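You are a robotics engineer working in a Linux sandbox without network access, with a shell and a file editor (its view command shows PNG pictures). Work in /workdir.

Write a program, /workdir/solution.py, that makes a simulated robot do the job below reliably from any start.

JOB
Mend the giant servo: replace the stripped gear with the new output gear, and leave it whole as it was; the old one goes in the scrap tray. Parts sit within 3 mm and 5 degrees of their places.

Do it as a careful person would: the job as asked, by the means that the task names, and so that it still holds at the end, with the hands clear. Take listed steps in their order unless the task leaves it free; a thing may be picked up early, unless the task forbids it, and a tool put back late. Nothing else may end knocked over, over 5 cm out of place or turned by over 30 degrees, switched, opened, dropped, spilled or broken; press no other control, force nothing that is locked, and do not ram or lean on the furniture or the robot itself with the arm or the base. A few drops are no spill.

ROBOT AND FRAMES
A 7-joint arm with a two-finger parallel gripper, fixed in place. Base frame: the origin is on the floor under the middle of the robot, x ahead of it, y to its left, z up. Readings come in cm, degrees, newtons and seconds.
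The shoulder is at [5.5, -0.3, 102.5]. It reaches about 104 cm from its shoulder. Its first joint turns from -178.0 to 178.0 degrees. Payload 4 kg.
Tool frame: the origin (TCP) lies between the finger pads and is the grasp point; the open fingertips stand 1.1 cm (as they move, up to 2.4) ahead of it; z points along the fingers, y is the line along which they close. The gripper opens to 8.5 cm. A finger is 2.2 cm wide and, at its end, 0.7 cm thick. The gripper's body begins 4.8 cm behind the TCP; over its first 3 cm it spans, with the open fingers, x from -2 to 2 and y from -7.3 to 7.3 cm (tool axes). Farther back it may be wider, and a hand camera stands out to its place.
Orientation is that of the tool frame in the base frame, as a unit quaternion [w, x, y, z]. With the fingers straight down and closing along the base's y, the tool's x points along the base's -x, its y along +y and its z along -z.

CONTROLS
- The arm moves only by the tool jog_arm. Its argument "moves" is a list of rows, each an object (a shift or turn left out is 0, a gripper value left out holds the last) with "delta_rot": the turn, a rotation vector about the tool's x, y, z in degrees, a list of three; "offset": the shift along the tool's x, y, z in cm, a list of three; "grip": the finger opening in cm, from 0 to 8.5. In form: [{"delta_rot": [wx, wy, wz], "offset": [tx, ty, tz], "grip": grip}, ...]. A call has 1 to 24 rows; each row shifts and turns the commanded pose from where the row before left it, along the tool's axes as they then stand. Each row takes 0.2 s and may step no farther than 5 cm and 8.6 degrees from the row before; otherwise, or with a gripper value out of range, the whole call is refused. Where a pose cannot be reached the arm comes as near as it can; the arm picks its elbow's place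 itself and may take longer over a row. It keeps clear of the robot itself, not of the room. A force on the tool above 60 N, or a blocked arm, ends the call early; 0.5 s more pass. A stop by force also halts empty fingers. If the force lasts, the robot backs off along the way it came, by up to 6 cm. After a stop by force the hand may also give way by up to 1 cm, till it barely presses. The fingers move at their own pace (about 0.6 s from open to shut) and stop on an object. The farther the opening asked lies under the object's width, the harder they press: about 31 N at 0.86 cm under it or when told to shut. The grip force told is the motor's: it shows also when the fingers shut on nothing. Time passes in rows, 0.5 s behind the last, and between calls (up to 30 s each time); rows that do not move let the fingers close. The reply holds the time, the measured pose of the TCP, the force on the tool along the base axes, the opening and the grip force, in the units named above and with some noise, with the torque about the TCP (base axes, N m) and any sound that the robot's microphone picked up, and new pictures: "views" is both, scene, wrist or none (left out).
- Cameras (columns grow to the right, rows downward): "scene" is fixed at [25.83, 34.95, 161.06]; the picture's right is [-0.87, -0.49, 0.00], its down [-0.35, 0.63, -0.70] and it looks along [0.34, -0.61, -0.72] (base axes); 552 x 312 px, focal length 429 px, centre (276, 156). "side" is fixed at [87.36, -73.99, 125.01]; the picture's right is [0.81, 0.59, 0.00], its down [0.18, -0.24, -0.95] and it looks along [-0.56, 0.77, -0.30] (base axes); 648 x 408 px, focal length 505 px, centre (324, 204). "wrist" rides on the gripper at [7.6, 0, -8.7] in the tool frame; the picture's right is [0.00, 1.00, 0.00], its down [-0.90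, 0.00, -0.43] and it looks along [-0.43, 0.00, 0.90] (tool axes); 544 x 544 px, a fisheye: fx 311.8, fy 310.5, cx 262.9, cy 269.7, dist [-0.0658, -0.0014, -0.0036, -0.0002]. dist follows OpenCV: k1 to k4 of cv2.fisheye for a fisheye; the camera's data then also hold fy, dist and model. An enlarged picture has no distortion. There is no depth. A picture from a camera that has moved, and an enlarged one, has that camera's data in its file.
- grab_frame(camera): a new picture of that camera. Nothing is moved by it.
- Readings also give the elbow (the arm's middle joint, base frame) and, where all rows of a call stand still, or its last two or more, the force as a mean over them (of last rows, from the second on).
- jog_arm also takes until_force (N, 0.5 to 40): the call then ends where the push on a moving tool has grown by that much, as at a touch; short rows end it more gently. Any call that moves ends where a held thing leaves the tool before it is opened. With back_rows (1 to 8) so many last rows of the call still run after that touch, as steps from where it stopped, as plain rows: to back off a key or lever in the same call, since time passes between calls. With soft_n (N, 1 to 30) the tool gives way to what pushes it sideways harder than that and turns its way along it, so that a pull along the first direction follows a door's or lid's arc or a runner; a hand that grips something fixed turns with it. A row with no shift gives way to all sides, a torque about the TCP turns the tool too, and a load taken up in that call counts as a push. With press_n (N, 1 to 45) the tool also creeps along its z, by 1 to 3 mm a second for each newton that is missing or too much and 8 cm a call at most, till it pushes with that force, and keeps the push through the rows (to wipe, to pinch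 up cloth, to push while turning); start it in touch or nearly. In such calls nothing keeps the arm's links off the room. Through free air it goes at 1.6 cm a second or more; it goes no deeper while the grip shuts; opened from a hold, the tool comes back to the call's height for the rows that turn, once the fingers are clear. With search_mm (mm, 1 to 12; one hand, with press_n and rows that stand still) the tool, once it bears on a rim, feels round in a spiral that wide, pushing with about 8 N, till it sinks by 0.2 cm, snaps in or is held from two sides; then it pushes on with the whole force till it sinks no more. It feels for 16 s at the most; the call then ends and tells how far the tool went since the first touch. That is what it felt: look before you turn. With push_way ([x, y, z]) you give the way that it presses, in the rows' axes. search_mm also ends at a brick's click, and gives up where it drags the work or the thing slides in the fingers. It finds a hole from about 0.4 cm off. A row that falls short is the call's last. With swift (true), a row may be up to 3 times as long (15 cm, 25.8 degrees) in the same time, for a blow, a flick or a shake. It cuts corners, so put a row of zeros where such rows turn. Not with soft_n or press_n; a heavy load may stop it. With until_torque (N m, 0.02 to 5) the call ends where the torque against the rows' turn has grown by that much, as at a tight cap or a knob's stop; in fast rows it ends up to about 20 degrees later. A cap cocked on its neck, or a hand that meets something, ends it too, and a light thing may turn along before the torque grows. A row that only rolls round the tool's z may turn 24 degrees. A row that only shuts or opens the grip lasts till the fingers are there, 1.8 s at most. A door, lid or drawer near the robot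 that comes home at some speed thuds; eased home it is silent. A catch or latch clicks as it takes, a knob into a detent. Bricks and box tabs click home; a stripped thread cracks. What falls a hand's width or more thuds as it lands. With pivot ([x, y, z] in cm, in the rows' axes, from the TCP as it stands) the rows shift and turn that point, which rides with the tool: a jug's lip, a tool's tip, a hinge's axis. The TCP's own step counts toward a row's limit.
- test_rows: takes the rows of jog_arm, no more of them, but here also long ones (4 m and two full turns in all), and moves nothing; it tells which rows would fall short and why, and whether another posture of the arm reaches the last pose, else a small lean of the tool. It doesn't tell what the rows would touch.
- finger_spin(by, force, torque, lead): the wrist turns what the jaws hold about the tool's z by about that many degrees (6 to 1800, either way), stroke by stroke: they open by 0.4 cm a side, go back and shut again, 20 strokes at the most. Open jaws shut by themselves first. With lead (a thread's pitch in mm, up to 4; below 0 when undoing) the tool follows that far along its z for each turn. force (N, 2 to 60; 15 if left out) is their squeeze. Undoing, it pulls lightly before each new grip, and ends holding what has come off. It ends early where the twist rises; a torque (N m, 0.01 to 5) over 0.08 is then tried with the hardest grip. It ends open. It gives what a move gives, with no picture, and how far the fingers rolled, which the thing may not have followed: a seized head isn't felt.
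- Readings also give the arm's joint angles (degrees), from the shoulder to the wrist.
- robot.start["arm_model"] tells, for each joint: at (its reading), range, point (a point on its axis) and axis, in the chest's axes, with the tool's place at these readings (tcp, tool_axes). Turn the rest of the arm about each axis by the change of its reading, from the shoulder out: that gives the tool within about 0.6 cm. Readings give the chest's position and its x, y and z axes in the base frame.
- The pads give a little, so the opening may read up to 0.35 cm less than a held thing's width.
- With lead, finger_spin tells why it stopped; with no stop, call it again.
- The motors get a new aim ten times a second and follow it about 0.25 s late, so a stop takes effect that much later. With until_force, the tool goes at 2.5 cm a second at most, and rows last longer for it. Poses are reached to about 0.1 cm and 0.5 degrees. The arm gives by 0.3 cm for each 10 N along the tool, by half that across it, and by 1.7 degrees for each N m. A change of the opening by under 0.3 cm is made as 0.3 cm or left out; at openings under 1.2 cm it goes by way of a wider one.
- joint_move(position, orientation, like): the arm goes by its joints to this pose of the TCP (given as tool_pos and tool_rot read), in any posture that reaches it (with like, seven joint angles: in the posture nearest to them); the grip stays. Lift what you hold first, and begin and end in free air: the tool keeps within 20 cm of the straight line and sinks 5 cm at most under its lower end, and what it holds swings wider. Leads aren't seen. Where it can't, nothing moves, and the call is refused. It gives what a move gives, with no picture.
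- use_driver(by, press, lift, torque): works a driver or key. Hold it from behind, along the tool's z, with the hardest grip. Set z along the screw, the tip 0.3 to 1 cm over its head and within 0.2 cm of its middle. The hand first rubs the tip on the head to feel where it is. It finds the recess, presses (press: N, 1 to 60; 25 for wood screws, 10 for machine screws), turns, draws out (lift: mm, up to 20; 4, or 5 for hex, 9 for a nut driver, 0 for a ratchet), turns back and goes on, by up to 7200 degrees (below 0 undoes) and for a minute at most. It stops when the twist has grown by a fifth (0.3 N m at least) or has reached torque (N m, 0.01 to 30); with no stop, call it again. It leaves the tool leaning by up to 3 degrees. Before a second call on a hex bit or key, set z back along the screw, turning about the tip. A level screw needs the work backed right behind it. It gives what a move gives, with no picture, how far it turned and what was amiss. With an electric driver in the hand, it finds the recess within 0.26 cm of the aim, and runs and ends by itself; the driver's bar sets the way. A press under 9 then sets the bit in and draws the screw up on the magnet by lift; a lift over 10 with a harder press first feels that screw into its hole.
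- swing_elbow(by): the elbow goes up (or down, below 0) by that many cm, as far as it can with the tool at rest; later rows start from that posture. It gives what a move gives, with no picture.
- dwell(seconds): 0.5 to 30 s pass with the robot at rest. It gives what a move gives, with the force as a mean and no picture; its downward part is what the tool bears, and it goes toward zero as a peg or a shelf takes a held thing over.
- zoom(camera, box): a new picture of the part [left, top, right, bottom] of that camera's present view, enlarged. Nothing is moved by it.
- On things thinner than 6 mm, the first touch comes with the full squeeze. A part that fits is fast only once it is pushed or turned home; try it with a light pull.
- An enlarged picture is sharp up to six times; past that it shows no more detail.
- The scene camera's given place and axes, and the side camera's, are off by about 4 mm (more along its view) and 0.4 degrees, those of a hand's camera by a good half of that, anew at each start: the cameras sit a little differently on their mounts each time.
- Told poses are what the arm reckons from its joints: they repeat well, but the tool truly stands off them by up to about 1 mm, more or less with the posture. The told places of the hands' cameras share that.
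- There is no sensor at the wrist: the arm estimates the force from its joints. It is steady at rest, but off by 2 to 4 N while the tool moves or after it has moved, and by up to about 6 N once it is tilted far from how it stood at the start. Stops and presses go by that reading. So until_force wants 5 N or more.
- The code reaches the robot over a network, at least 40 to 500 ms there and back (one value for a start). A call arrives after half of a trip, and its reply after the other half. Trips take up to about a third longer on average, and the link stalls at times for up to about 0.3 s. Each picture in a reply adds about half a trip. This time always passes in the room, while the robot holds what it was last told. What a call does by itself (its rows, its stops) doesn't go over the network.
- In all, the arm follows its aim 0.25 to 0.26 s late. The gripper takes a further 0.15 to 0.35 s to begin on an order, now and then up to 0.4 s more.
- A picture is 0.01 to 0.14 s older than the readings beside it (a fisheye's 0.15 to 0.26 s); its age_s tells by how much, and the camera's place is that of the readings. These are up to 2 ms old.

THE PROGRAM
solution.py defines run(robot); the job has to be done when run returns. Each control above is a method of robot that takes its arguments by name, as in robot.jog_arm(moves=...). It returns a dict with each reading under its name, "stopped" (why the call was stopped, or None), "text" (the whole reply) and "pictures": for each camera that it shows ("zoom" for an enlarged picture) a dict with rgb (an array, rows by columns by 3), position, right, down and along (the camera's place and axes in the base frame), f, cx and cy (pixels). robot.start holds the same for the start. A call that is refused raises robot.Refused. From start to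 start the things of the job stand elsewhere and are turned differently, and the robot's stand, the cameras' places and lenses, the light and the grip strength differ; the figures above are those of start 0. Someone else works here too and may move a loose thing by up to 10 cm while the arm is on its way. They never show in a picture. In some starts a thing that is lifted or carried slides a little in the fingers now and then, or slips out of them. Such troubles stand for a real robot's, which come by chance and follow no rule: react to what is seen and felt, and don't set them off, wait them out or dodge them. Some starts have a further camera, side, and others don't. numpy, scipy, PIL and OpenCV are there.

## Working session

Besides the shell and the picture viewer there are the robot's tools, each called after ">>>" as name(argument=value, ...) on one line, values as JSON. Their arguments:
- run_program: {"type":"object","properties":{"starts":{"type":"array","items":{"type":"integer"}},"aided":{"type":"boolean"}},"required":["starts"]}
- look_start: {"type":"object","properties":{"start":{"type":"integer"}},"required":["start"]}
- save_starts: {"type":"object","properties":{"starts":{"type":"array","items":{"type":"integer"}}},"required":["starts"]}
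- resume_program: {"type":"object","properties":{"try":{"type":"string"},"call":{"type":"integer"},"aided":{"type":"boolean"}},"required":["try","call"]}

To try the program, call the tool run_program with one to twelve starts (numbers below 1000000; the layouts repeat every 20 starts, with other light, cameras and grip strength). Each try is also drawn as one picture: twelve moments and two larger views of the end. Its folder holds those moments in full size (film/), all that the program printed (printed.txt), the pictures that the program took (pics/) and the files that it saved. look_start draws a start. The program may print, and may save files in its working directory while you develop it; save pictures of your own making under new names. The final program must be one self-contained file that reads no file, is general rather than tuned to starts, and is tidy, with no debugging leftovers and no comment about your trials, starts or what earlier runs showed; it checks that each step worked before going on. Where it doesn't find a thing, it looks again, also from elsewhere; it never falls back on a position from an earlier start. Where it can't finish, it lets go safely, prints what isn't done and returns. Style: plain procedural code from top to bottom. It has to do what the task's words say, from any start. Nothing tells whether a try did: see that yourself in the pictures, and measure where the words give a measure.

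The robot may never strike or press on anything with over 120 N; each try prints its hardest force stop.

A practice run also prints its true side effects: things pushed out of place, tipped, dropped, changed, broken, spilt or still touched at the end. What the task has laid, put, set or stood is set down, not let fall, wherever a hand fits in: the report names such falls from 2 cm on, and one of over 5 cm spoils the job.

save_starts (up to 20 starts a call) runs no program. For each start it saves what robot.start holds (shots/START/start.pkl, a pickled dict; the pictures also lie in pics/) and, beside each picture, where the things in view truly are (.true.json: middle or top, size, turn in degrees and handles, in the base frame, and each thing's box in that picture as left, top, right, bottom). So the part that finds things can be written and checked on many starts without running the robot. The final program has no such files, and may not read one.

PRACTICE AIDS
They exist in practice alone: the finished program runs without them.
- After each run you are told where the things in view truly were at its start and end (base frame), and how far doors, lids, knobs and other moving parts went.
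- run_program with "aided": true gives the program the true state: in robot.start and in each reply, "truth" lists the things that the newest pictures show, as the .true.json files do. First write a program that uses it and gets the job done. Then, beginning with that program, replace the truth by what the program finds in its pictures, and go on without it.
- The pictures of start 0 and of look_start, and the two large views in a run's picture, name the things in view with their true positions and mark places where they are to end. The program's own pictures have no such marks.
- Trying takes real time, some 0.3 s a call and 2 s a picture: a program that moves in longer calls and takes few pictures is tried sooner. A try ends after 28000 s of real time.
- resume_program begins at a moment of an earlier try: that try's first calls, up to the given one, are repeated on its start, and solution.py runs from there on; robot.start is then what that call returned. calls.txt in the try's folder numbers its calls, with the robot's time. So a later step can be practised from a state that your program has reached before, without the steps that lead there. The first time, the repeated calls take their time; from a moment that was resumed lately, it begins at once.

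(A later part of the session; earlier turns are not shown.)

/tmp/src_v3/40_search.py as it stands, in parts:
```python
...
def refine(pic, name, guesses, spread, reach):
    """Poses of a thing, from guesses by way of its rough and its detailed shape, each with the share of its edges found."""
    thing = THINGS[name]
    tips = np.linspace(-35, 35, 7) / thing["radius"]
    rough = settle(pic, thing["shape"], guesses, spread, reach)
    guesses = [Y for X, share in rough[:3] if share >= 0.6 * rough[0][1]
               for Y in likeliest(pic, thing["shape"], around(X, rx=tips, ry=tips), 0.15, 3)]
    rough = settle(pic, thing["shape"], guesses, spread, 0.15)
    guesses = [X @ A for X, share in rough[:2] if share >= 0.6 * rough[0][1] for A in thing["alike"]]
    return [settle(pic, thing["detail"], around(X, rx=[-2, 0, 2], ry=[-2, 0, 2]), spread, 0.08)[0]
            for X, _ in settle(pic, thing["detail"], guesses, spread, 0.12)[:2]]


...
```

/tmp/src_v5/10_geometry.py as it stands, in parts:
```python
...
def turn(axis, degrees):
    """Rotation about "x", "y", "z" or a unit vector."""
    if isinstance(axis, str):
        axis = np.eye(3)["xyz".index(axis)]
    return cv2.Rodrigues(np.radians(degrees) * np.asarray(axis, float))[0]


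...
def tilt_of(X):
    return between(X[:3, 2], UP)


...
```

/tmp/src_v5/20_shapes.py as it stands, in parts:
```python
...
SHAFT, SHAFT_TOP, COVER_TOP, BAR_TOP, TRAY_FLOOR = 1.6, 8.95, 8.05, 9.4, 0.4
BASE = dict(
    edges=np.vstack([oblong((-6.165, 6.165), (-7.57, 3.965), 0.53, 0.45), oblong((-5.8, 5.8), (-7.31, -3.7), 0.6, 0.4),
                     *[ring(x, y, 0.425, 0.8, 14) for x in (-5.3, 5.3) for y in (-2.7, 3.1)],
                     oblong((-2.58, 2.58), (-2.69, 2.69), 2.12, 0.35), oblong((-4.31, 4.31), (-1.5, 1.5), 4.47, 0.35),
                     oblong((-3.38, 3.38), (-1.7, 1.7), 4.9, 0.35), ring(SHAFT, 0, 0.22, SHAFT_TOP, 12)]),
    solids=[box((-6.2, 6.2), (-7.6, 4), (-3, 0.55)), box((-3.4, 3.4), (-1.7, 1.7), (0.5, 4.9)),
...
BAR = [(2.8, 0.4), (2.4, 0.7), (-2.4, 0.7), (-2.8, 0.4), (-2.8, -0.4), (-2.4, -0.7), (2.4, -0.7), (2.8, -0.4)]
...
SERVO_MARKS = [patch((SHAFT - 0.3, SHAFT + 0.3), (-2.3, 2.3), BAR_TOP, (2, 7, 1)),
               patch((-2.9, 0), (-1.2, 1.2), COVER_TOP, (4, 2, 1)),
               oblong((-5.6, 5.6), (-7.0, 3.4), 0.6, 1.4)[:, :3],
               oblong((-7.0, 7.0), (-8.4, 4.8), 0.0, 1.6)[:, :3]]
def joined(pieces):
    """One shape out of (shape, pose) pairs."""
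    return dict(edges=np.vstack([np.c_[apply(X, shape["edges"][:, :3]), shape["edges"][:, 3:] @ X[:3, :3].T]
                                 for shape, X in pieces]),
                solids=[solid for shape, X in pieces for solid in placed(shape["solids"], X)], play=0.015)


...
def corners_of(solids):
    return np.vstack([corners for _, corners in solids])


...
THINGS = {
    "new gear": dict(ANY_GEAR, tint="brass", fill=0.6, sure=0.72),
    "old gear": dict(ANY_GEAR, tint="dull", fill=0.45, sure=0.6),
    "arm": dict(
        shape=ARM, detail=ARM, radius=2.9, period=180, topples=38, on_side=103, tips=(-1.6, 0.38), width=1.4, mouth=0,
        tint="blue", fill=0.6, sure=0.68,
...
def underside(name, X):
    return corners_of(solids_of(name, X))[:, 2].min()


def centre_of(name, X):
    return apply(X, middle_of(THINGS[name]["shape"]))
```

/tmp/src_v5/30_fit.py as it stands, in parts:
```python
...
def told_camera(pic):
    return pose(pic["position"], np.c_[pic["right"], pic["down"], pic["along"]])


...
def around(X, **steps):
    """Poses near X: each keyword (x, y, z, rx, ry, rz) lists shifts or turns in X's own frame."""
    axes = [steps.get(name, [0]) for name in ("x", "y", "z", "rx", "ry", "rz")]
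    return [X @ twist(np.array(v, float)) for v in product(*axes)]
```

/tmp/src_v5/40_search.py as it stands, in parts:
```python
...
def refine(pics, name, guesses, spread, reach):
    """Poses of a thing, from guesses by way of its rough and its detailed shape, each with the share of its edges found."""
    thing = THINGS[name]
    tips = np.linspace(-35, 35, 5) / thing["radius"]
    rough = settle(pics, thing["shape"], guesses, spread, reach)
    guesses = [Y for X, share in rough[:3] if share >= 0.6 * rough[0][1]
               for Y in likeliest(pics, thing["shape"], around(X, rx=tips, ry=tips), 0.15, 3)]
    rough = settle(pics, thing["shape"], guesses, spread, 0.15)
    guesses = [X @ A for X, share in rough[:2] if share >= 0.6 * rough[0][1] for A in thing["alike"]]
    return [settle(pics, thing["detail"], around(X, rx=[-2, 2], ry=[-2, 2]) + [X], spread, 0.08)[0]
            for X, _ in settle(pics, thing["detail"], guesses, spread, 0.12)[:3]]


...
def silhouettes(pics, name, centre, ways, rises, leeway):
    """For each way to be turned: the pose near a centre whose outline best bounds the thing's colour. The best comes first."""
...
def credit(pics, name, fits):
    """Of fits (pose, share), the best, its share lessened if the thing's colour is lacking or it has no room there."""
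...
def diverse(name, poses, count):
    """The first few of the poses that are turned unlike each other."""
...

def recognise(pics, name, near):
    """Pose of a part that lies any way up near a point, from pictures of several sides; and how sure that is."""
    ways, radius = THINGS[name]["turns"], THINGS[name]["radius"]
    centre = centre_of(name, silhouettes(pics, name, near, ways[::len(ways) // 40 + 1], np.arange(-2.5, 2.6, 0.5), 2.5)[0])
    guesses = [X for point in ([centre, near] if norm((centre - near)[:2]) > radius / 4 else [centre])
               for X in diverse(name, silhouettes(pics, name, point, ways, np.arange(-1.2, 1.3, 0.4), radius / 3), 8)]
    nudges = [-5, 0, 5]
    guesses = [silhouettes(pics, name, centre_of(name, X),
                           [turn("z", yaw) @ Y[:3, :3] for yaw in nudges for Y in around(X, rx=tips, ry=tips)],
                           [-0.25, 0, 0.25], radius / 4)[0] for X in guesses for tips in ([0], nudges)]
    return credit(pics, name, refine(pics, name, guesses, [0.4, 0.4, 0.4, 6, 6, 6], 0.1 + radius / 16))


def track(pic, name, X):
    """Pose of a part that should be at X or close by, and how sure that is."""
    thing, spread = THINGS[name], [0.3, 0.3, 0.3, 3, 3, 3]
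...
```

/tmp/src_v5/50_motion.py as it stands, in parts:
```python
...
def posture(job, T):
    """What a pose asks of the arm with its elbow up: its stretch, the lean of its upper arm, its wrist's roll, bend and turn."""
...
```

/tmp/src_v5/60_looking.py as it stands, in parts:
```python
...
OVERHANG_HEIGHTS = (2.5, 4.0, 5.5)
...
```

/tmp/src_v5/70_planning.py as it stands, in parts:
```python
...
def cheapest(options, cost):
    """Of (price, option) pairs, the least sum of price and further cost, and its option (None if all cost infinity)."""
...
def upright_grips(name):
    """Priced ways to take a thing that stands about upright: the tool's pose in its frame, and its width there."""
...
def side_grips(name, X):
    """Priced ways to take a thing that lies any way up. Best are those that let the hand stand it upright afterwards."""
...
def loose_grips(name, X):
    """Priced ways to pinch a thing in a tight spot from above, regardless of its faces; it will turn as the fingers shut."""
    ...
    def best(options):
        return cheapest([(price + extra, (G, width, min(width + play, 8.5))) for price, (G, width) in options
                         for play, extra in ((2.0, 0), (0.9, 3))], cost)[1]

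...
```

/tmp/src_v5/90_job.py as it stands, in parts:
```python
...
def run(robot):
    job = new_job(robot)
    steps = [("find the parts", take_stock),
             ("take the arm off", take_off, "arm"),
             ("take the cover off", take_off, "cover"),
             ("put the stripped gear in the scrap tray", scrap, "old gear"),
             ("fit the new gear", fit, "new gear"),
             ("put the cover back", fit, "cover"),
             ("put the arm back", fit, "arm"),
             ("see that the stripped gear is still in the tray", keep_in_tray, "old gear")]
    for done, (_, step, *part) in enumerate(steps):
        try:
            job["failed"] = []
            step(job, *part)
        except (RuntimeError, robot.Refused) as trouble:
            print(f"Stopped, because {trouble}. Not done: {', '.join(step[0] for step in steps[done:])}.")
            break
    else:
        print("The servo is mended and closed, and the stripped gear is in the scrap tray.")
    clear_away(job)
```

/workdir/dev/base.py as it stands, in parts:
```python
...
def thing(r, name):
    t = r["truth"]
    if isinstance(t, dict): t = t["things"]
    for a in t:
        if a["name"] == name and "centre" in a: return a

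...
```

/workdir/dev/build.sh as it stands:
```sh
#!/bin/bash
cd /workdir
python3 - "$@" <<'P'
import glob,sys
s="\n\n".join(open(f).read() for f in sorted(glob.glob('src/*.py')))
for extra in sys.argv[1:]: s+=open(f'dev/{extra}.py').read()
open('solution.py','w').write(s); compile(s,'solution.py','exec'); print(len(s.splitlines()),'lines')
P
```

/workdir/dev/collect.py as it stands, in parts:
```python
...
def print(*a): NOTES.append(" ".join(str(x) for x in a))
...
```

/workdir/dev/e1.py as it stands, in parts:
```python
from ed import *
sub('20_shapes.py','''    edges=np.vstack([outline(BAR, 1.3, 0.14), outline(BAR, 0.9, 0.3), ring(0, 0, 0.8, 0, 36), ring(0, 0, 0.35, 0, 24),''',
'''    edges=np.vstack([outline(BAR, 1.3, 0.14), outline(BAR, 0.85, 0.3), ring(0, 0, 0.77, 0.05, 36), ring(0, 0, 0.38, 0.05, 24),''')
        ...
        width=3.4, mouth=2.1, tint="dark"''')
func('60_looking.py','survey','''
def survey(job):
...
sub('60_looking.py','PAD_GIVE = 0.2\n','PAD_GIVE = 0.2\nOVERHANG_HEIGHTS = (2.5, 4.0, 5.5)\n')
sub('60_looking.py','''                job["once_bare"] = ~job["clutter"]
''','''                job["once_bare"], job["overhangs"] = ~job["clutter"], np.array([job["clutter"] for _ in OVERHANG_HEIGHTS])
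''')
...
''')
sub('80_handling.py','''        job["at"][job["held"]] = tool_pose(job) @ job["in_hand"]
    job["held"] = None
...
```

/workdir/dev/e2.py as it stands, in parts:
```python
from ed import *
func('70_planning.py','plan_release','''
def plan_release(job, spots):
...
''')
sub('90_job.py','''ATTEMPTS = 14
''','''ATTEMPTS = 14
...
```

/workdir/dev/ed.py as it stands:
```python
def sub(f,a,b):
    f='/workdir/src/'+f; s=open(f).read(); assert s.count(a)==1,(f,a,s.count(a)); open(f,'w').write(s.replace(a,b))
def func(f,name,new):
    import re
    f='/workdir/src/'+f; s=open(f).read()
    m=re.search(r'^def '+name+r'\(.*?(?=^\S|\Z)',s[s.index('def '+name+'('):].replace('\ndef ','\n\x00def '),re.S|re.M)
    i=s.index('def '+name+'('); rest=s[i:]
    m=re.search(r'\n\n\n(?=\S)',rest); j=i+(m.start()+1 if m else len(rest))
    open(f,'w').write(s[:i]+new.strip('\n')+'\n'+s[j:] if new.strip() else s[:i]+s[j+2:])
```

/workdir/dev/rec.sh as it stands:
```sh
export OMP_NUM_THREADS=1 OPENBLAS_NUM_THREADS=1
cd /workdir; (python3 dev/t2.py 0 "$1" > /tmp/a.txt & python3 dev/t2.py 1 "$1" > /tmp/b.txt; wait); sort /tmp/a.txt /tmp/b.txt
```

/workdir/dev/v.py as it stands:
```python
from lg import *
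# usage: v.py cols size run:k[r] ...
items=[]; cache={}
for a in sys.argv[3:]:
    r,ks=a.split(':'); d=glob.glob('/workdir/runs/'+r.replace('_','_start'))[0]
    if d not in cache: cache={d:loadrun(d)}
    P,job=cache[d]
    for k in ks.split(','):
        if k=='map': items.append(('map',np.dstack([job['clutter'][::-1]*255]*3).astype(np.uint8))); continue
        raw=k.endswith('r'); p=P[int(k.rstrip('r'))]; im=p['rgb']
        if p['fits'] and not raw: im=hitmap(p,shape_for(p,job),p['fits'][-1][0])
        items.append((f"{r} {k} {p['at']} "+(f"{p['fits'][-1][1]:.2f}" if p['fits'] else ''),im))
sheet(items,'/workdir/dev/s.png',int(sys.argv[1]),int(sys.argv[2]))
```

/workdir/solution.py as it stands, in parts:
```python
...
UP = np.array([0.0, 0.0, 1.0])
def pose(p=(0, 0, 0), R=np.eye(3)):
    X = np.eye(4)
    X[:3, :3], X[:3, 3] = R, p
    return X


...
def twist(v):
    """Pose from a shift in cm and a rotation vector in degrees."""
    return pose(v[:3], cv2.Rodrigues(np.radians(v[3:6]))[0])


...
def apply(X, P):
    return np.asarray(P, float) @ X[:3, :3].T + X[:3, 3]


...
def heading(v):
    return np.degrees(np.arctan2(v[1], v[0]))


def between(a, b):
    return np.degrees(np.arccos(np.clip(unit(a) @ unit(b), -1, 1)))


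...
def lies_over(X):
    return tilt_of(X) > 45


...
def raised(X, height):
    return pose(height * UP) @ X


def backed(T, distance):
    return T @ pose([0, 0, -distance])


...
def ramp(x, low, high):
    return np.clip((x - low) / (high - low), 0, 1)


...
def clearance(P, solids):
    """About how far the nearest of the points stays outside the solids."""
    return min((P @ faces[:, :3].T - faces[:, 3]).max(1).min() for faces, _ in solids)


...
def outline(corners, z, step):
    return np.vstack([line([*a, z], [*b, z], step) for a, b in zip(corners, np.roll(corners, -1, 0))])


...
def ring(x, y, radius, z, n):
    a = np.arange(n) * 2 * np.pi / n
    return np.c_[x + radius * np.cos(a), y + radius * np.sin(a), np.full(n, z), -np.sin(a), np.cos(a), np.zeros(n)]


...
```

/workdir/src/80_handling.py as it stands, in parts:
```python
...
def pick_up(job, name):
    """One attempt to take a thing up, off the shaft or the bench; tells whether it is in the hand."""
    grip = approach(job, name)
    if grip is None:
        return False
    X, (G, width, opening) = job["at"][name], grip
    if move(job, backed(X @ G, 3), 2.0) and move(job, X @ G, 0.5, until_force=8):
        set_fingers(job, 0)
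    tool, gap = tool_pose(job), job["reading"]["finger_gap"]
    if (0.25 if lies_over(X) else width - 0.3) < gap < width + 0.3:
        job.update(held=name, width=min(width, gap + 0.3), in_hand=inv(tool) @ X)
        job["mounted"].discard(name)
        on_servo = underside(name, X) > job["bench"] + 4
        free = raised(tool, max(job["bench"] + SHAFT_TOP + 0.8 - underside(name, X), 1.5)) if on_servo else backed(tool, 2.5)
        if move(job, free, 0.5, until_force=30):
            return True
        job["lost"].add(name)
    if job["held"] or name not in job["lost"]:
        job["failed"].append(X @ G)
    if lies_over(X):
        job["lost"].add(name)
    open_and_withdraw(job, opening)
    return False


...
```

```bash
cd /workdir && python3 dev/sum2.py 018 | cut -c1-140
```

```text
== 018_start52 cpu 263 t 645.8 pics 81 calls 245 j2min 15.2 j3max 30.6 j6max 101.6
   recognise new gear p14 score 0.36 fill 0.86 S[5.5, -7.6, 1.4] t15 TRUE d[-0.06, -0.21, 0.12] tilt0
   false p17:0.16 p20:0.12
   recognise new gear p26 score 0.88 fill 0.87 S[5.3, -7.5, 1.3] t0 TRUE d[-0.02, -0.06, -0.05] tilt0
   LOST {'old gear'} at S[1.7, -0.0, 12.0] t311.0
   recognise old gear p38 score 0.68 fill 0.93 S[1.6, 0.0, 7.0] t0 TRUE d[0.04, -0.06, -0.02] tilt0
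   examine arm p62 share 0.02/-0.48 fill 0.00 NONE [52.14, 17.67, 85.93] h-0.4 t0.4 TRUE d[-8.55, 2.47, -0.02] dyaw-4 tilt0
   recognise arm p68 score 0.93 fill 0.87 S[-17.7, 6.7, 0.6] t0 TRUE d[0.07, -0.05, -0.03] tilt0
== 018_start53 cpu 379 t 717.9 pics 83 calls 238 j2min 32.7 j3max 40.1 j6max 108.0
   recognise new gear p14 score 0.31 fill 0.83 S[-1.3, -5.7, 1.3] t19 TRUE d[0.05, -0.13, 0.2] tilt0
   false p17:0.12 p20:0.11
   recognise new gear p26 score 0.28 fill 0.78 S[-1.7, -5.6, 1.4] t19 TRUE d[0.15, 0.2, 0.26] tilt0
   false p29:0.11 p32:0.11 p35:0.11
   recognise new gear p41 score 0.65 fill 0.86 S[-1.6, -5.6, 1.2] t0 TRUE d[0.12, 0.08, 0.06] tilt0
== 018_start54 cpu 74 t 419.6 pics 54 calls 176 j2min 34.2 j3max 24.7 j6max 112.6
   recognise new gear p14 score 0.83 fill 0.95 S[0.9, 3.9, 1.3] t0 TRUE d[-0.0, -0.05, -0.06] tilt0
== 018_start55 cpu 345 t 724.2 pics 83 calls 235 j2min 32.2 j3max 39.6 j6max 113.7
   recognise new gear p14 score 0.26 fill 0.87 S[-3.2, -5.1, 1.6] t16 TRUE d[0.13, 0.09, 0.21] tilt0
   false p17:0.16 p20:0.13
   recognise new gear p26 score 0.25 fill 0.82 S[-2.9, -5.2, 1.9] t5 TRUE d[-0.03, -0.16, 0.54] tilt0
   false p29:0.11 p32:0.11 p35:0.11
   recognise new gear p41 score 0.84 fill 0.87 S[-3.1, -5.2, 1.3] t0 TRUE d[0.02, 0.03, -0.12] tilt0
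== 018_start56 cpu 82 t 422.4 pics 54 calls 178 j2min 40.7 j3max 21.9 j6max 108.2
   recognise new gear p14 score 0.85 fill 0.97 S[-16.9, 7.3, 0.7] t0 TRUE d[0.03, 0.09, -0.01] tilt0
   plan_grip new gear w1.35 o3.4 tilt 0 lean 11
== 018_start57 cpu 97 t 412.2 pics 54 calls 179 j2min 37.5 j3max 32.3 j6max 106.1
   recognise new gear p14 score 0.86 fill 0.98 S[-14.7, -1.6, 0.7] t0 TRUE d[0.01, 0.1, 0.06] tilt0
== 018_start58 cpu 141 t 461.1 pics 64 calls 211 j2min 31.9 j3max 65.6 j6max 111.6
   recognise new gear p14 score 0.84 fill 0.96 S[7.4, -7.2, 1.0] t16 TRUE d[-0.02, 0.12, 0.04] tilt16
   LOST {'old gear'} at S[1.6, 0.1, 11.0] t188.0
   UNTWIST joint_move [-6.0, 39.8, 10.0, 31.2, -6.7, 107.4, -97.5]
   recognise old gear p26 score 0.67 fill 0.92 S[1.5, 0.0, 6.9] t0 TRUE d[-0.01, 0.19, -0.05] tilt0
   plan_grip new gear w1.35 o3.4 tilt 16 lean 16
== 018_start59 cpu 179 t 548.7 pics 70 calls 223 j2min 22.7 j3max 31.3 j6max 105.8
   recognise new gear p14 score 0.86 fill 0.96 S[-16.6, 2.9, 1.2] t27 TRUE d[0.03, -0.13, 0.07] tilt27
   LOST {'old gear'} at S[11.3, 2.1, 8.3] t195.1
   recognise old gear p26 score 0.71 fill 0.83 S[8.0, 1.3, 0.7] t0 TRUE d[0.01, -0.12, 0.07] tilt0
   plan_grip new gear w1.35 o3.4 tilt 27 lean 18
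   LOST {'cover'} at S[-9.9, 5.0, 9.4] t359.8
   recognise cover p47 score 0.94 fill 0.87 S[-15.3, 7.7, 1.5] t0 TRUE d[0.04, -0.11, 0.08] tilt0
== 018_start60 cpu 87 t 384.9 pics 54 calls 172 j2min 27.3 j3max 30.0 j6max 113.3
   recognise new gear p14 score 0.78 fill 0.97 S[3.1, -8.9, 0.8] t1 TRUE d[0.04, -0.09, 0.09] tilt0
== 018_start61 cpu 71 t 359.7 pics 54 calls 173 j2min 23.0 j3max 25.5 j6max 98.6
   recognise new gear p14 score 0.89 fill 0.96 S[-4.0, 7.1, 0.7] t0 TRUE d[0.17, -0.01, 0.03] tilt0
```

```bash
cd /workdir && python3 dev/v.py 3 400 018_55:12r,13r,14 018_53:12r,13r,14; cat dev/t2.py dev/mk.py
```

```text
from lg import *
cv2.setNumThreads(1)
def cases(sel=lambda c:True):
    for c in pickle.load(open('/workdir/dev/cases.pkl','rb')):
        if sel(c):
            for p in c[2]: p['rgb']=np.ascontiguousarray(cv2.imdecode(p['jpg'],1)[:,:,::-1])
            yield c
if __name__=='__main__':
    part=int(sys.argv[1]); names=sys.argv[2].split(',')
    for i,(d,k,pics,name,c,tr) in enumerate(cases(lambda c:any(n in c[3] for n in names))):
        if i%2!=part: continue
        t=time.time(); X,s=recognise(pics,name,c); t=time.time()-t; e=norm(centre_of(name,X)-tr['centre'])
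        print(name,d,k,f"{s:.2f} f{filled(pics,name,X):.2f} e{e:.2f}",round(tilt_of(X)),tr['tilt'],f"{t:.0f}s","BAD" if e>0.4 or abs(tilt_of(X)-tr['tilt'])>6 else "",flush=True)
from lg import *
N={"new gear": "output gear", "old gear": "stripped gear", "arm": "output arm", "cover": "gear cover"}
C=[]
for d in sorted(sum([glob.glob('/workdir/runs/'+a+'*') for a in sys.argv[1:]],[])):
    P,job=loadrun(d); n={}
    for k,p in enumerate(P):
        if 'guess' in p and isinstance(p['guess'],np.ndarray) and p['guess'].shape==(3,):
            name=p['at']; tr=p['truth'].get(N[name])
            if tr and norm(p['guess']-tr['centre'])<3:
                key=(name,tuple(np.round(tr['centre'])),tr['tilt']); n[key]=n.get(key,0)+1
                if n[key]<=2 and not (name=='new gear' and tr['tilt']<5 and k<20):
                    C.append((d.split('/')[-1].replace('_start','_'),k,[{a:b for a,b in q.items() if a not in('rgb','truth','fits','known')} for q in P[k-2:k+1]],name,p['guess'],tr))
pickle.dump(C,open('/workdir/dev/cases.pkl','wb')); print(len(C))
```

View /workdir/dev/s.png

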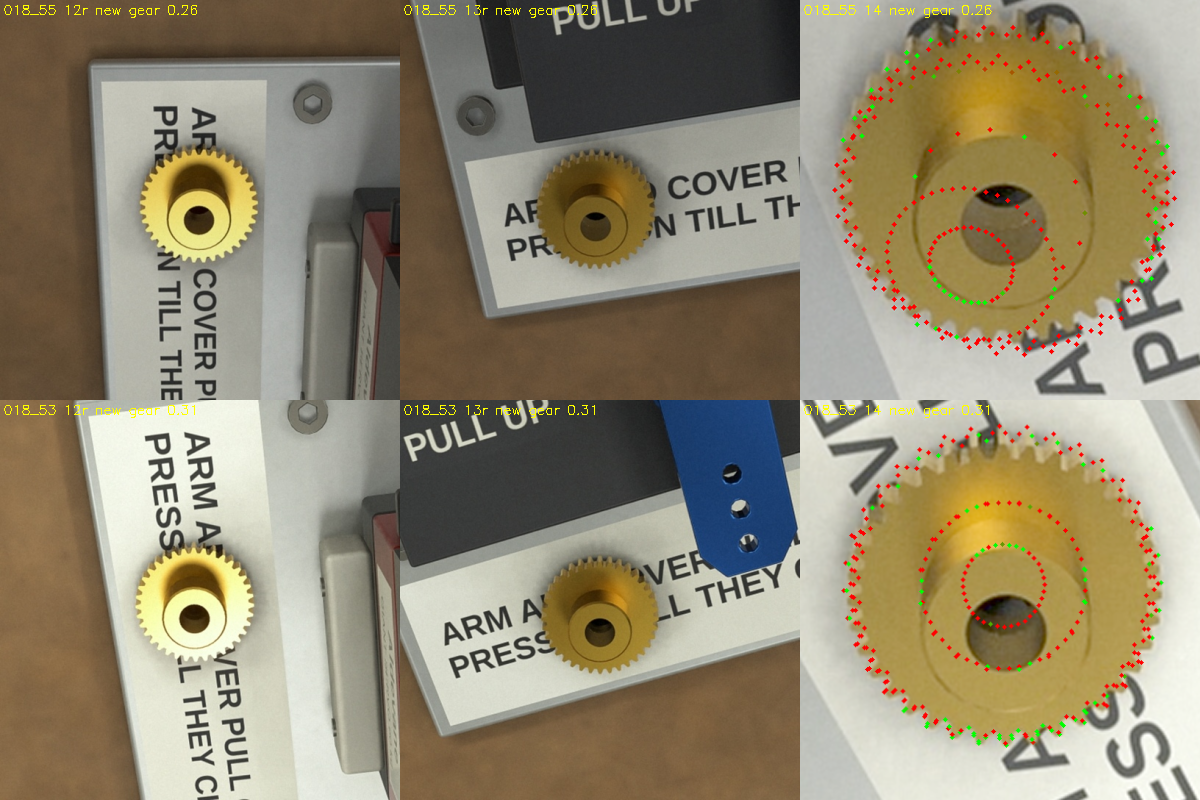

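```bash
cd /workdir && sed -i "s/if n\[key\]<=2 and not (name=='new gear' and tr\['tilt'\]<5 and k<20):/if n[key]<=2:/" dev/mk.py && python3 dev/mk.py 012 016 017 018 && cat > dev/e3.py <<'E'
from ed import *
sub('40_search.py','tips = np.linspace(-35, 35, 5) / thing["radius"]','tips = np.linspace(-35, 35, 7) / thing["radius"]')
func('40_search.py','recognise','''
def recognise(pics, name, near):
    """Pose of a part that lies any way up near a point, from pictures of several sides; and how sure that is."""
    ways, radius = THINGS[name]["turns"], THINGS[name]["radius"]
    rises, nudges = np.arange(-1.2, 1.3, 0.4), [-5, 0, 5]
    centre = centre_of(name, silhouettes(pics, name, near, ways[::len(ways) // 40 + 1], np.arange(-2.5, 2.6, 0.5), 2.5)[0])
    guesses = []
    for point in [centre, near] if norm((centre - near)[:2]) > radius / 4 else [centre]:
        ranked = silhouettes(pics, name, point, ways, rises, radius / 3)
        guesses += diverse(name, ranked, 8) + [min(ranked, key=lambda X: round(tilt_of(X)))]
    guesses = [silhouettes(pics, name, centre_of(name, X),
                           [turn("z", yaw) @ Y[:3, :3] for yaw in nudges for Y in around(X, rx=tips, ry=tips)],
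                           [-0.25, 0, 0.25], radius / 4)[0] for X in guesses for tips in ([0], nudges)]
    return credit(pics, name, refine(pics, name, guesses, [0.4, 0.4, 0.4, 6, 6, 6], 0.1 + radius / 16))
''')
E
cd dev && python3 e3.py && cd .. && time bash dev/rec.sh gear
```

```text
110
Still running in the background as job /tmp/bash_jobs.1000/cbd9281b2fae (pid 5821).
```

```bash
cd /workdir && cat /tmp/a.txt /tmp/b.txt | sort > /tmp/g.txt; wc -l /tmp/g.txt; awk '($1=="new" && $5<0.75) || ($1=="old" && $5<0.6) || /BAD/' /tmp/g.txt; grep -E "018_5[235]" /tmp/g.txt
```

```text
44 /tmp/g.txt
new gear 016_47 14 0.67 f0.95 e0.09 121 122 30s 
new gear 016_47 80 0.64 f0.98 e0.10 119 119 32s 
new gear 017_43 51 0.66 f0.98 e0.07 121 122 18s 
new gear 017_47 14 0.69 f0.95 e0.04 121 122 24s 
new gear 017_47 48 0.67 f0.96 e0.13 119 119 19s 
new gear 017_48 54 0.68 f0.93 e0.08 121 122 23s 
old gear 016_47 60 0.55 f0.79 e0.12 121 122 31s 
old gear 017_48 36 0.53 f0.74 e0.11 117 118 23s 
old gear 017_48 46 0.57 f0.53 e0.09 117 118 24s 
new gear 018_52 14 0.84 f0.85 e0.05 0 0 22s 
new gear 018_52 26 0.85 f0.87 e0.08 0 0 20s 
new gear 018_53 14 0.81 f0.82 e0.14 0 0 20s 
new gear 018_53 26 0.80 f0.78 e0.14 0 0 20s 
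new gear 018_55 14 0.81 f0.88 e0.11 0 0 21s 
new gear 018_55 26 0.83 f0.88 e0.12 0 0 21s 
old gear 018_52 38 0.67 f0.93 e0.07 0 0 22s 
```

```bash
cd /workdir && bash dev/rec.sh cover,arm > /tmp/ca.txt; wc -l /tmp/ca.txt; awk '$4<0.62 || /BAD/' /tmp/ca.txt
```

```text
Still running in the background as job /tmp/bash_jobs.1000/772302ade4c5 (pid 5887).
```

```bash
cat /tmp/bash_jobs.1000/772302ade4c5/stdout /tmp/bash_jobs.1000/772302ade4c5/stderr
```

```text
66 /tmp/ca.txt
arm 016_44 144 0.66 f0.88 e0.38 93 103 23s BAD
arm 016_44 151 0.62 f0.84 e0.21 94 103 25s BAD
arm 016_44 166 0.66 f0.88 e0.24 93 103 23s BAD
arm 016_44 21 0.59 f0.84 e0.17 94 103 20s BAD
arm 016_44 27 0.59 f0.84 e0.14 95 103 24s BAD
cover 016_47 49 0.40 f0.93 e0.43 95 168 41s BAD
```

```bash
cd /workdir && cat > dev/e4.py <<'E'
from ed import *
sub('90_job.py','''        except (RuntimeError, robot.Refused) as trouble:''','''        except (RuntimeError, ValueError, robot.Refused) as trouble:''')
E
cd dev && python3 e4.py && cd .. && dev/build.sh && awk 'length>120 {print NR": "$0}' solution.py
```

```text
1503 lines
183:     edges=np.vstack([outline(BAR, 1.3, 0.14), outline(BAR, 0.85, 0.3), ring(0, 0, 0.77, 0.05, 36), ring(0, 0, 0.38, 0.05, 24),
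189: HUB = np.vstack([ring(0, 0, 0.66, 1.4, 48), ring(0, 0, 0.328, 1.4, 36), ring(0, 0, 0.7, 0.5, 16), ring(0, 0, 0.328, 0, 36)])
257:     shape=GEAR, detail=GEAR_IN_DETAIL, radius=1.4, period=10, topples=55, on_side=119, tips=(0, 0.73), width=1.35, mouth=0,
260:     alike=[flip @ pose(R=turn("z", spin)) for flip in (pose(), pose([0, 0, 0.5], turn("x", 180))) for spin in (0, 2.5, 5, 7.5)])
267:         sides=[((0, 0, 1.1), (1, 0, 0), 5.6), ((0, 0, 0.3), (1, 0, 0), 1.6), ((0, 0, 0.4), (0, 1, 0), 1.6), (0.65 * UP, UP, 1.3)]
315:     inside = (uv[..., 0] > margin) & (uv[..., 0] < w - 1 - margin) & (uv[..., 1] > margin) & (uv[..., 1] < h - 1 - margin)
419:         x, share, merit = fit_edges(pics, shape, place, spread + [0.06, 0.06] * (len(pics) - 1), np.geomspace(reach, 0.04, 6))
466:         bar, cover, plate, wood = (sample(level, pixels(pic, origins[:, None] + marks @ R.T)[0]) for marks in SERVO_MARKS)
491:         brass=np.maximum(ramp(gold, 0.15, 0.4), ramp(green, 0.5, 0.7) * ramp(gold, -0.2, -0.1)) * ramp(warm, -0.45, -0.3),
492:         dull=ramp(olive, 0.025, 0.07) * ramp(-abs(gold), -0.35, -0.2) * ramp(warm, -0.35, -0.2) * ramp(-green, -0.15, 0.1),
514:     size = np.sqrt(np.prod(np.ptp(corners_of(THINGS[name]["shape"]["solids"]), axis=0)[:2])) / (grid[0, 1, 0] - grid[0, 0, 0])
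526:     """Poses of a thing, from guesses by way of its rough and its detailed shape, each with the share of its edges found."""
550:     """For each way to be turned: the pose near a centre whose outline best bounds the thing's colour. The best comes first."""
555:         views = [top_view(pic, level_grid(centre + rise * UP, (24 + margin) * step, step), thing["tint"]) for pic in pics]
599:     centre = centre_of(name, silhouettes(pics, name, near, ways[::len(ways) // 40 + 1], np.arange(-2.5, 2.6, 0.5), 2.5)[0])
652:     """What a pose asks of the arm with its elbow up: its stretch, the lean of its upper arm, its wrist's roll, bend and turn."""
659:     return stretch, lean, between(hinge, side), between(forearm, T[:3, 2]), heading([-hinge @ T[:3, 1], hinge @ T[:3, 0]])
711:     return [pose(P[:3, 3] + k * shift, turn("z", k * swing) @ P[:3, :3]) @ twist(k * tilt) for k in np.linspace(0, 1, n + 1)]
720:         rows += [{"offset": ((B - A)[:3, 3] @ (A @ twist(i * spin))[:3, :3] / n).tolist(), "delta_rot": spin[3:].tolist()}
741:     """If the upper arm leans backward or the elbow stands out sideways, go to a pose in free air in a better posture."""
775:     return joined([(BASE, pose())] + [(THINGS[name]["shape"], job["seats"][name]) for name in sorted(job["mounted"] - {omit})])
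820:     tops = [footprint(job, [solid]) * (solid[1][:, 2].max() - job["bench"]) for solid in surroundings(job, name)["solids"]]
928:     """A close picture of the closed servo, its pose there if it stands within a centimetre of X, and the share found."""
937:     found = [search_servo(dict(pic, camera=told_camera(pic)), job["bench"]) for pic in job["robot"].start["pictures"].values()]
951:                 job["once_bare"], job["overhangs"] = ~job["clutter"], np.array([job["clutter"] for _ in OVERHANG_HEIGHTS])
1027:     return min(clearance(apply(T, corners_of(solids)), scene["solids"]), clearance(apply(inv(T), scene["marks"]), solids))
1095:     """Priced ways to take a thing that lies any way up. Best are those that let the hand stand it upright afterwards."""
1115:     """Priced ways to pinch a thing in a tight spot from above, regardless of its faces; it will turn as the fingers shut."""
1130:     return cheapest([(0, seat) for seat in seats], lambda seat: hand_cost(job, job["servo"] @ seat @ inv(H), opening, scene))[1]
1134:     """The best grip on a thing as it lies, unlike those that failed: the tool's pose in its frame, width and opening."""
1154:     return (None if lies_over(X) else best(upright_grips(name))) or best(side_grips(name, X)) or best(loose_grips(name, X))
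1186:     """Priced bare spots for the held thing: best are roomy ones near the servo, in easy reach, far from bulky things."""
1248:         free = raised(tool, max(job["bench"] + SHAFT_TOP + 0.8 - underside(name, X), 1.5)) if on_servo else backed(tool, 2.5)
1478:         seats={"old gear": gear_seat, "new gear": gear_seat, "cover": pose([0, 0, 5]), "arm": pose([SHAFT, 0, 8.1], turn("z", 90))},
```

```bash
cd /workdir && cp solution.py /tmp/before.py && cat > dev/e5.py <<'E'
from ed import *
def br(f,a,b,ind):
    sub(f,a+' '+b,a+'\n'+' '*ind+b)
br('20_shapes.py','outline(BAR, 0.85, 0.3),','ring(0, 0, 0.77, 0.05, 36)',21)
br('20_shapes.py','ring(0, 0, 0.328, 1.4, 36),','ring(0, 0, 0.7, 0.5, 16)',17)
br('20_shapes.py','topples=55, on_side=119,','tips=(0, 0.73)',4)
br('20_shapes.py','''    alike=[flip @ pose(R=turn("z", spin))''','for flip in',11)
sub('20_shapes.py','''((0, 0, 0.4), (0, 1, 0), 1.6), (0.65 * UP, UP, 1.3)]
        + [((x, 0, 1.1), (0, 1, 0), 1.4) for x in (-2.1, 2.1)],''','''((0, 0, 0.4), (0, 1, 0), 1.6),
               (0.65 * UP, UP, 1.3)] + [((x, 0, 1.1), (0, 1, 0), 1.4) for x in (-2.1, 2.1)],''')
sub('30_fit.py','''    inside = (uv[..., 0] > margin) & (uv[..., 0] < w - 1 - margin) & (uv[..., 1] > margin) & (uv[..., 1] < h - 1 - margin)''',
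'''    inside = ((uv[..., 0] > margin) & (uv[..., 0] < w - 1 - margin)
              & (uv[..., 1] > margin) & (uv[..., 1] < h - 1 - margin))''')
br('30_fit.py','spread + [0.06, 0.06] * (len(pics) - 1),','np.geomspace',36)
br('40_search.py','origins[:, None] + marks @ R.T)[0])','for marks in SERVO_MARKS',35)
br('40_search.py','ramp(green, 0.5, 0.7) * ramp(gold, -0.2, -0.1))','* ramp(warm, -0.45, -0.3)',8)
br('40_search.py','ramp(-abs(gold), -0.35, -0.2) * ramp(warm, -0.35, -0.2)','* ramp(-green, -0.15, 0.1)',8)
sub('40_search.py','''    size = np.sqrt(np.prod(np.ptp(corners_of(THINGS[name]["shape"]["solids"]), axis=0)[:2])) / (grid[0, 1, 0] - grid[0, 0, 0])''',
'''    size = (np.sqrt(np.prod(np.ptp(corners_of(THINGS[name]["shape"]["solids"]), axis=0)[:2]))
            / (grid[0, 1, 0] - grid[0, 0, 0]))''')
sub('40_search.py','Poses of a thing, from guesses by way of its rough and its detailed shape, each with the share of its edges found.','Poses of a thing, fitted from guesses by its rough and then its detailed shape, each with the share found.')
sub('40_search.py',"For each way to be turned: the pose near a centre whose outline best bounds the thing's colour. The best comes first.","For each way to be turned, best first: the pose near a centre whose outline best bounds the thing's colour.")
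br('40_search.py','(24 + margin) * step, step), thing["tint"])','for pic in pics]',17)
br('40_search.py','ways[::len(ways) // 40 + 1],','np.arange(-2.5, 2.6, 0.5)',41)
sub('50_motion.py',"What a pose asks of the arm with its elbow up: its stretch, the lean of its upper arm, its wrist's roll, bend and turn.","What a pose asks of the arm, elbow up: its stretch, its upper arm's lean, its wrist's roll, bend and turn.")
sub('50_motion.py','''    return stretch, lean, between(hinge, side), between(forearm, T[:3, 2]), heading([-hinge @ T[:3, 1], hinge @ T[:3, 0]])''',
'''    return (stretch, lean, between(hinge, side), between(forearm, T[:3, 2]),
            heading([-hinge @ T[:3, 1], hinge @ T[:3, 0]]))''')
br('50_motion.py','@ twist(k * tilt)','for k in np.linspace',12)
sub('50_motion.py''','''.tolist(), "delta_rot": spin[3:].tolist()}
                 for i in range(n)]''','''.tolist(),
                  "delta_rot": spin[3:].tolist()} for i in range(n)]''')
sub('50_motion.py','If the upper arm leans backward or the elbow stands out sideways, go to a pose in free air in a better posture.','If the upper arm leans back or the elbow stands out sideways, go to a pose in free air in a better posture.')
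br('60_looking.py','return joined([(BASE, pose())]','+ [(THINGS',18)
br('60_looking.py','.max() - job["bench"])','for solid in surroundings',12)
sub('60_looking.py','A close picture of the closed servo, its pose there if it stands within a centimetre of X, and the share found.','A close picture of the closed servo, its pose if that is within a centimetre of X, and the share found.')
br('60_looking.py','camera=told_camera(pic)), job["bench"])','for pic in job["robot"]',13)
sub('60_looking.py','''                job["once_bare"], job["overhangs"] = ~job["clutter"], np.array([job["clutter"] for _ in OVERHANG_HEIGHTS])''',
'''                job["once_bare"] = ~job["clutter"]
                job["overhangs"] = np.array([job["clutter"] for _ in OVERHANG_HEIGHTS])''')
br('70_planning.py','clearance(apply(T, corners_of(solids)), scene["solids"]),','clearance(apply(inv(T)',15)
sub('70_planning.py','Priced ways to take a thing that lies any way up. Best are those that let the hand stand it upright afterwards.','Priced ways to take a thing that lies any way up. Best are those that let the hand stand it upright.')
sub('70_planning.py','Priced ways to pinch a thing in a tight spot from above, regardless of its faces; it will turn as the fingers shut.','Priced ways to pinch a thing in a tight spot from above, anyhow; it will turn as the fingers shut.')
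br('70_planning.py','cheapest([(0, seat) for seat in seats],','lambda seat:',20)
sub('70_planning.py',"The best grip on a thing as it lies, unlike those that failed: the tool's pose in its frame, width and opening.","The best grip on a thing as it lies, unlike any that failed: the tool's pose in its frame, width, opening.")
sub('70_planning.py','''    return (None if lies_over(X) else best(upright_grips(name))) or best(side_grips(name, X)) or best(loose_grips(name, X))''',
'''    grip = None if lies_over(X) else best(upright_grips(name))
    return grip or best(side_grips(name, X)) or best(loose_grips(name, X))''')
sub('70_planning.py','Priced bare spots for the held thing: best are roomy ones near the servo, in easy reach, far from bulky things.','Priced bare spots for the held thing: best roomy, near the servo, in easy reach and far from bulky things.')
sub('80_handling.py','''        on_servo = underside(name, X) > job["bench"] + 4
        free = raised(tool, max(job["bench"] + SHAFT_TOP + 0.8 - underside(name, X), 1.5)) if on_servo else backed(tool, 2.5)''',
'''        height = underside(name, X) - job["bench"]
        free = raised(tool, max(SHAFT_TOP + 0.8 - height, 1.5)) if height > 4 else backed(tool, 2.5)''')
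br('90_job.py','"cover": pose([0, 0, 5]),','"arm": pose(',15)
E
cd dev && python3 e5.py && cd .. && dev/build.sh && awk 'length>120 {print NR": "$0}' solution.py; python3 - <<'E'
import ast,difflib
def src(p):
    t=ast.parse(open(p).read())
    for n in ast.walk(t):
        if isinstance(n,(ast.FunctionDef,ast.Module)) and ast.get_docstring(n): n.body=n.body[1:]
    return ast.unparse(t).splitlines()
print('\n'.join(l[:150] for l in difflib.unified_diff(src('/tmp/before.py'),src('/workdir/solution.py'),n=0,lineterm='')))
E
cp -r src /tmp/src_v6; md5sum solution.py
```

```text
1525 lines
--- 
+++ 
@@ -670 +670,2 @@
-                job['once_bare'], job['overhangs'] = (~job['clutter'], np.array([job['clutter'] for _ in OVERHANG_HEIGHTS]))
+                job['once_bare'] = ~job['clutter']
+                job['overhangs'] = np.array([job['clutter'] for _ in OVERHANG_HEIGHTS])
@@ -834 +835,2 @@
-    return (None if lies_over(X) else best(upright_grips(name))) or best(side_grips(name, X)) or best(loose_grips(name, X))
+    grip = None if lies_over(X) else best(upright_grips(name))
+    return grip or best(side_grips(name, X)) or best(loose_grips(name, X))
@@ -909,2 +911,2 @@
-        on_servo = underside(name, X) > job['bench'] + 4
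-        free = raised(tool, max(job['bench'] + SHAFT_TOP + 0.8 - underside(name, X), 1.5)) if on_servo else backed(tool, 2.5)
+        height = underside(name, X) - job['bench']
+        free = raised(tool, max(SHAFT_TOP + 0.8 - height, 1.5)) if height > 4 else backed(tool, 2.5)
9002c5f79483c03d4656cd5c739f271b  solution.py
```

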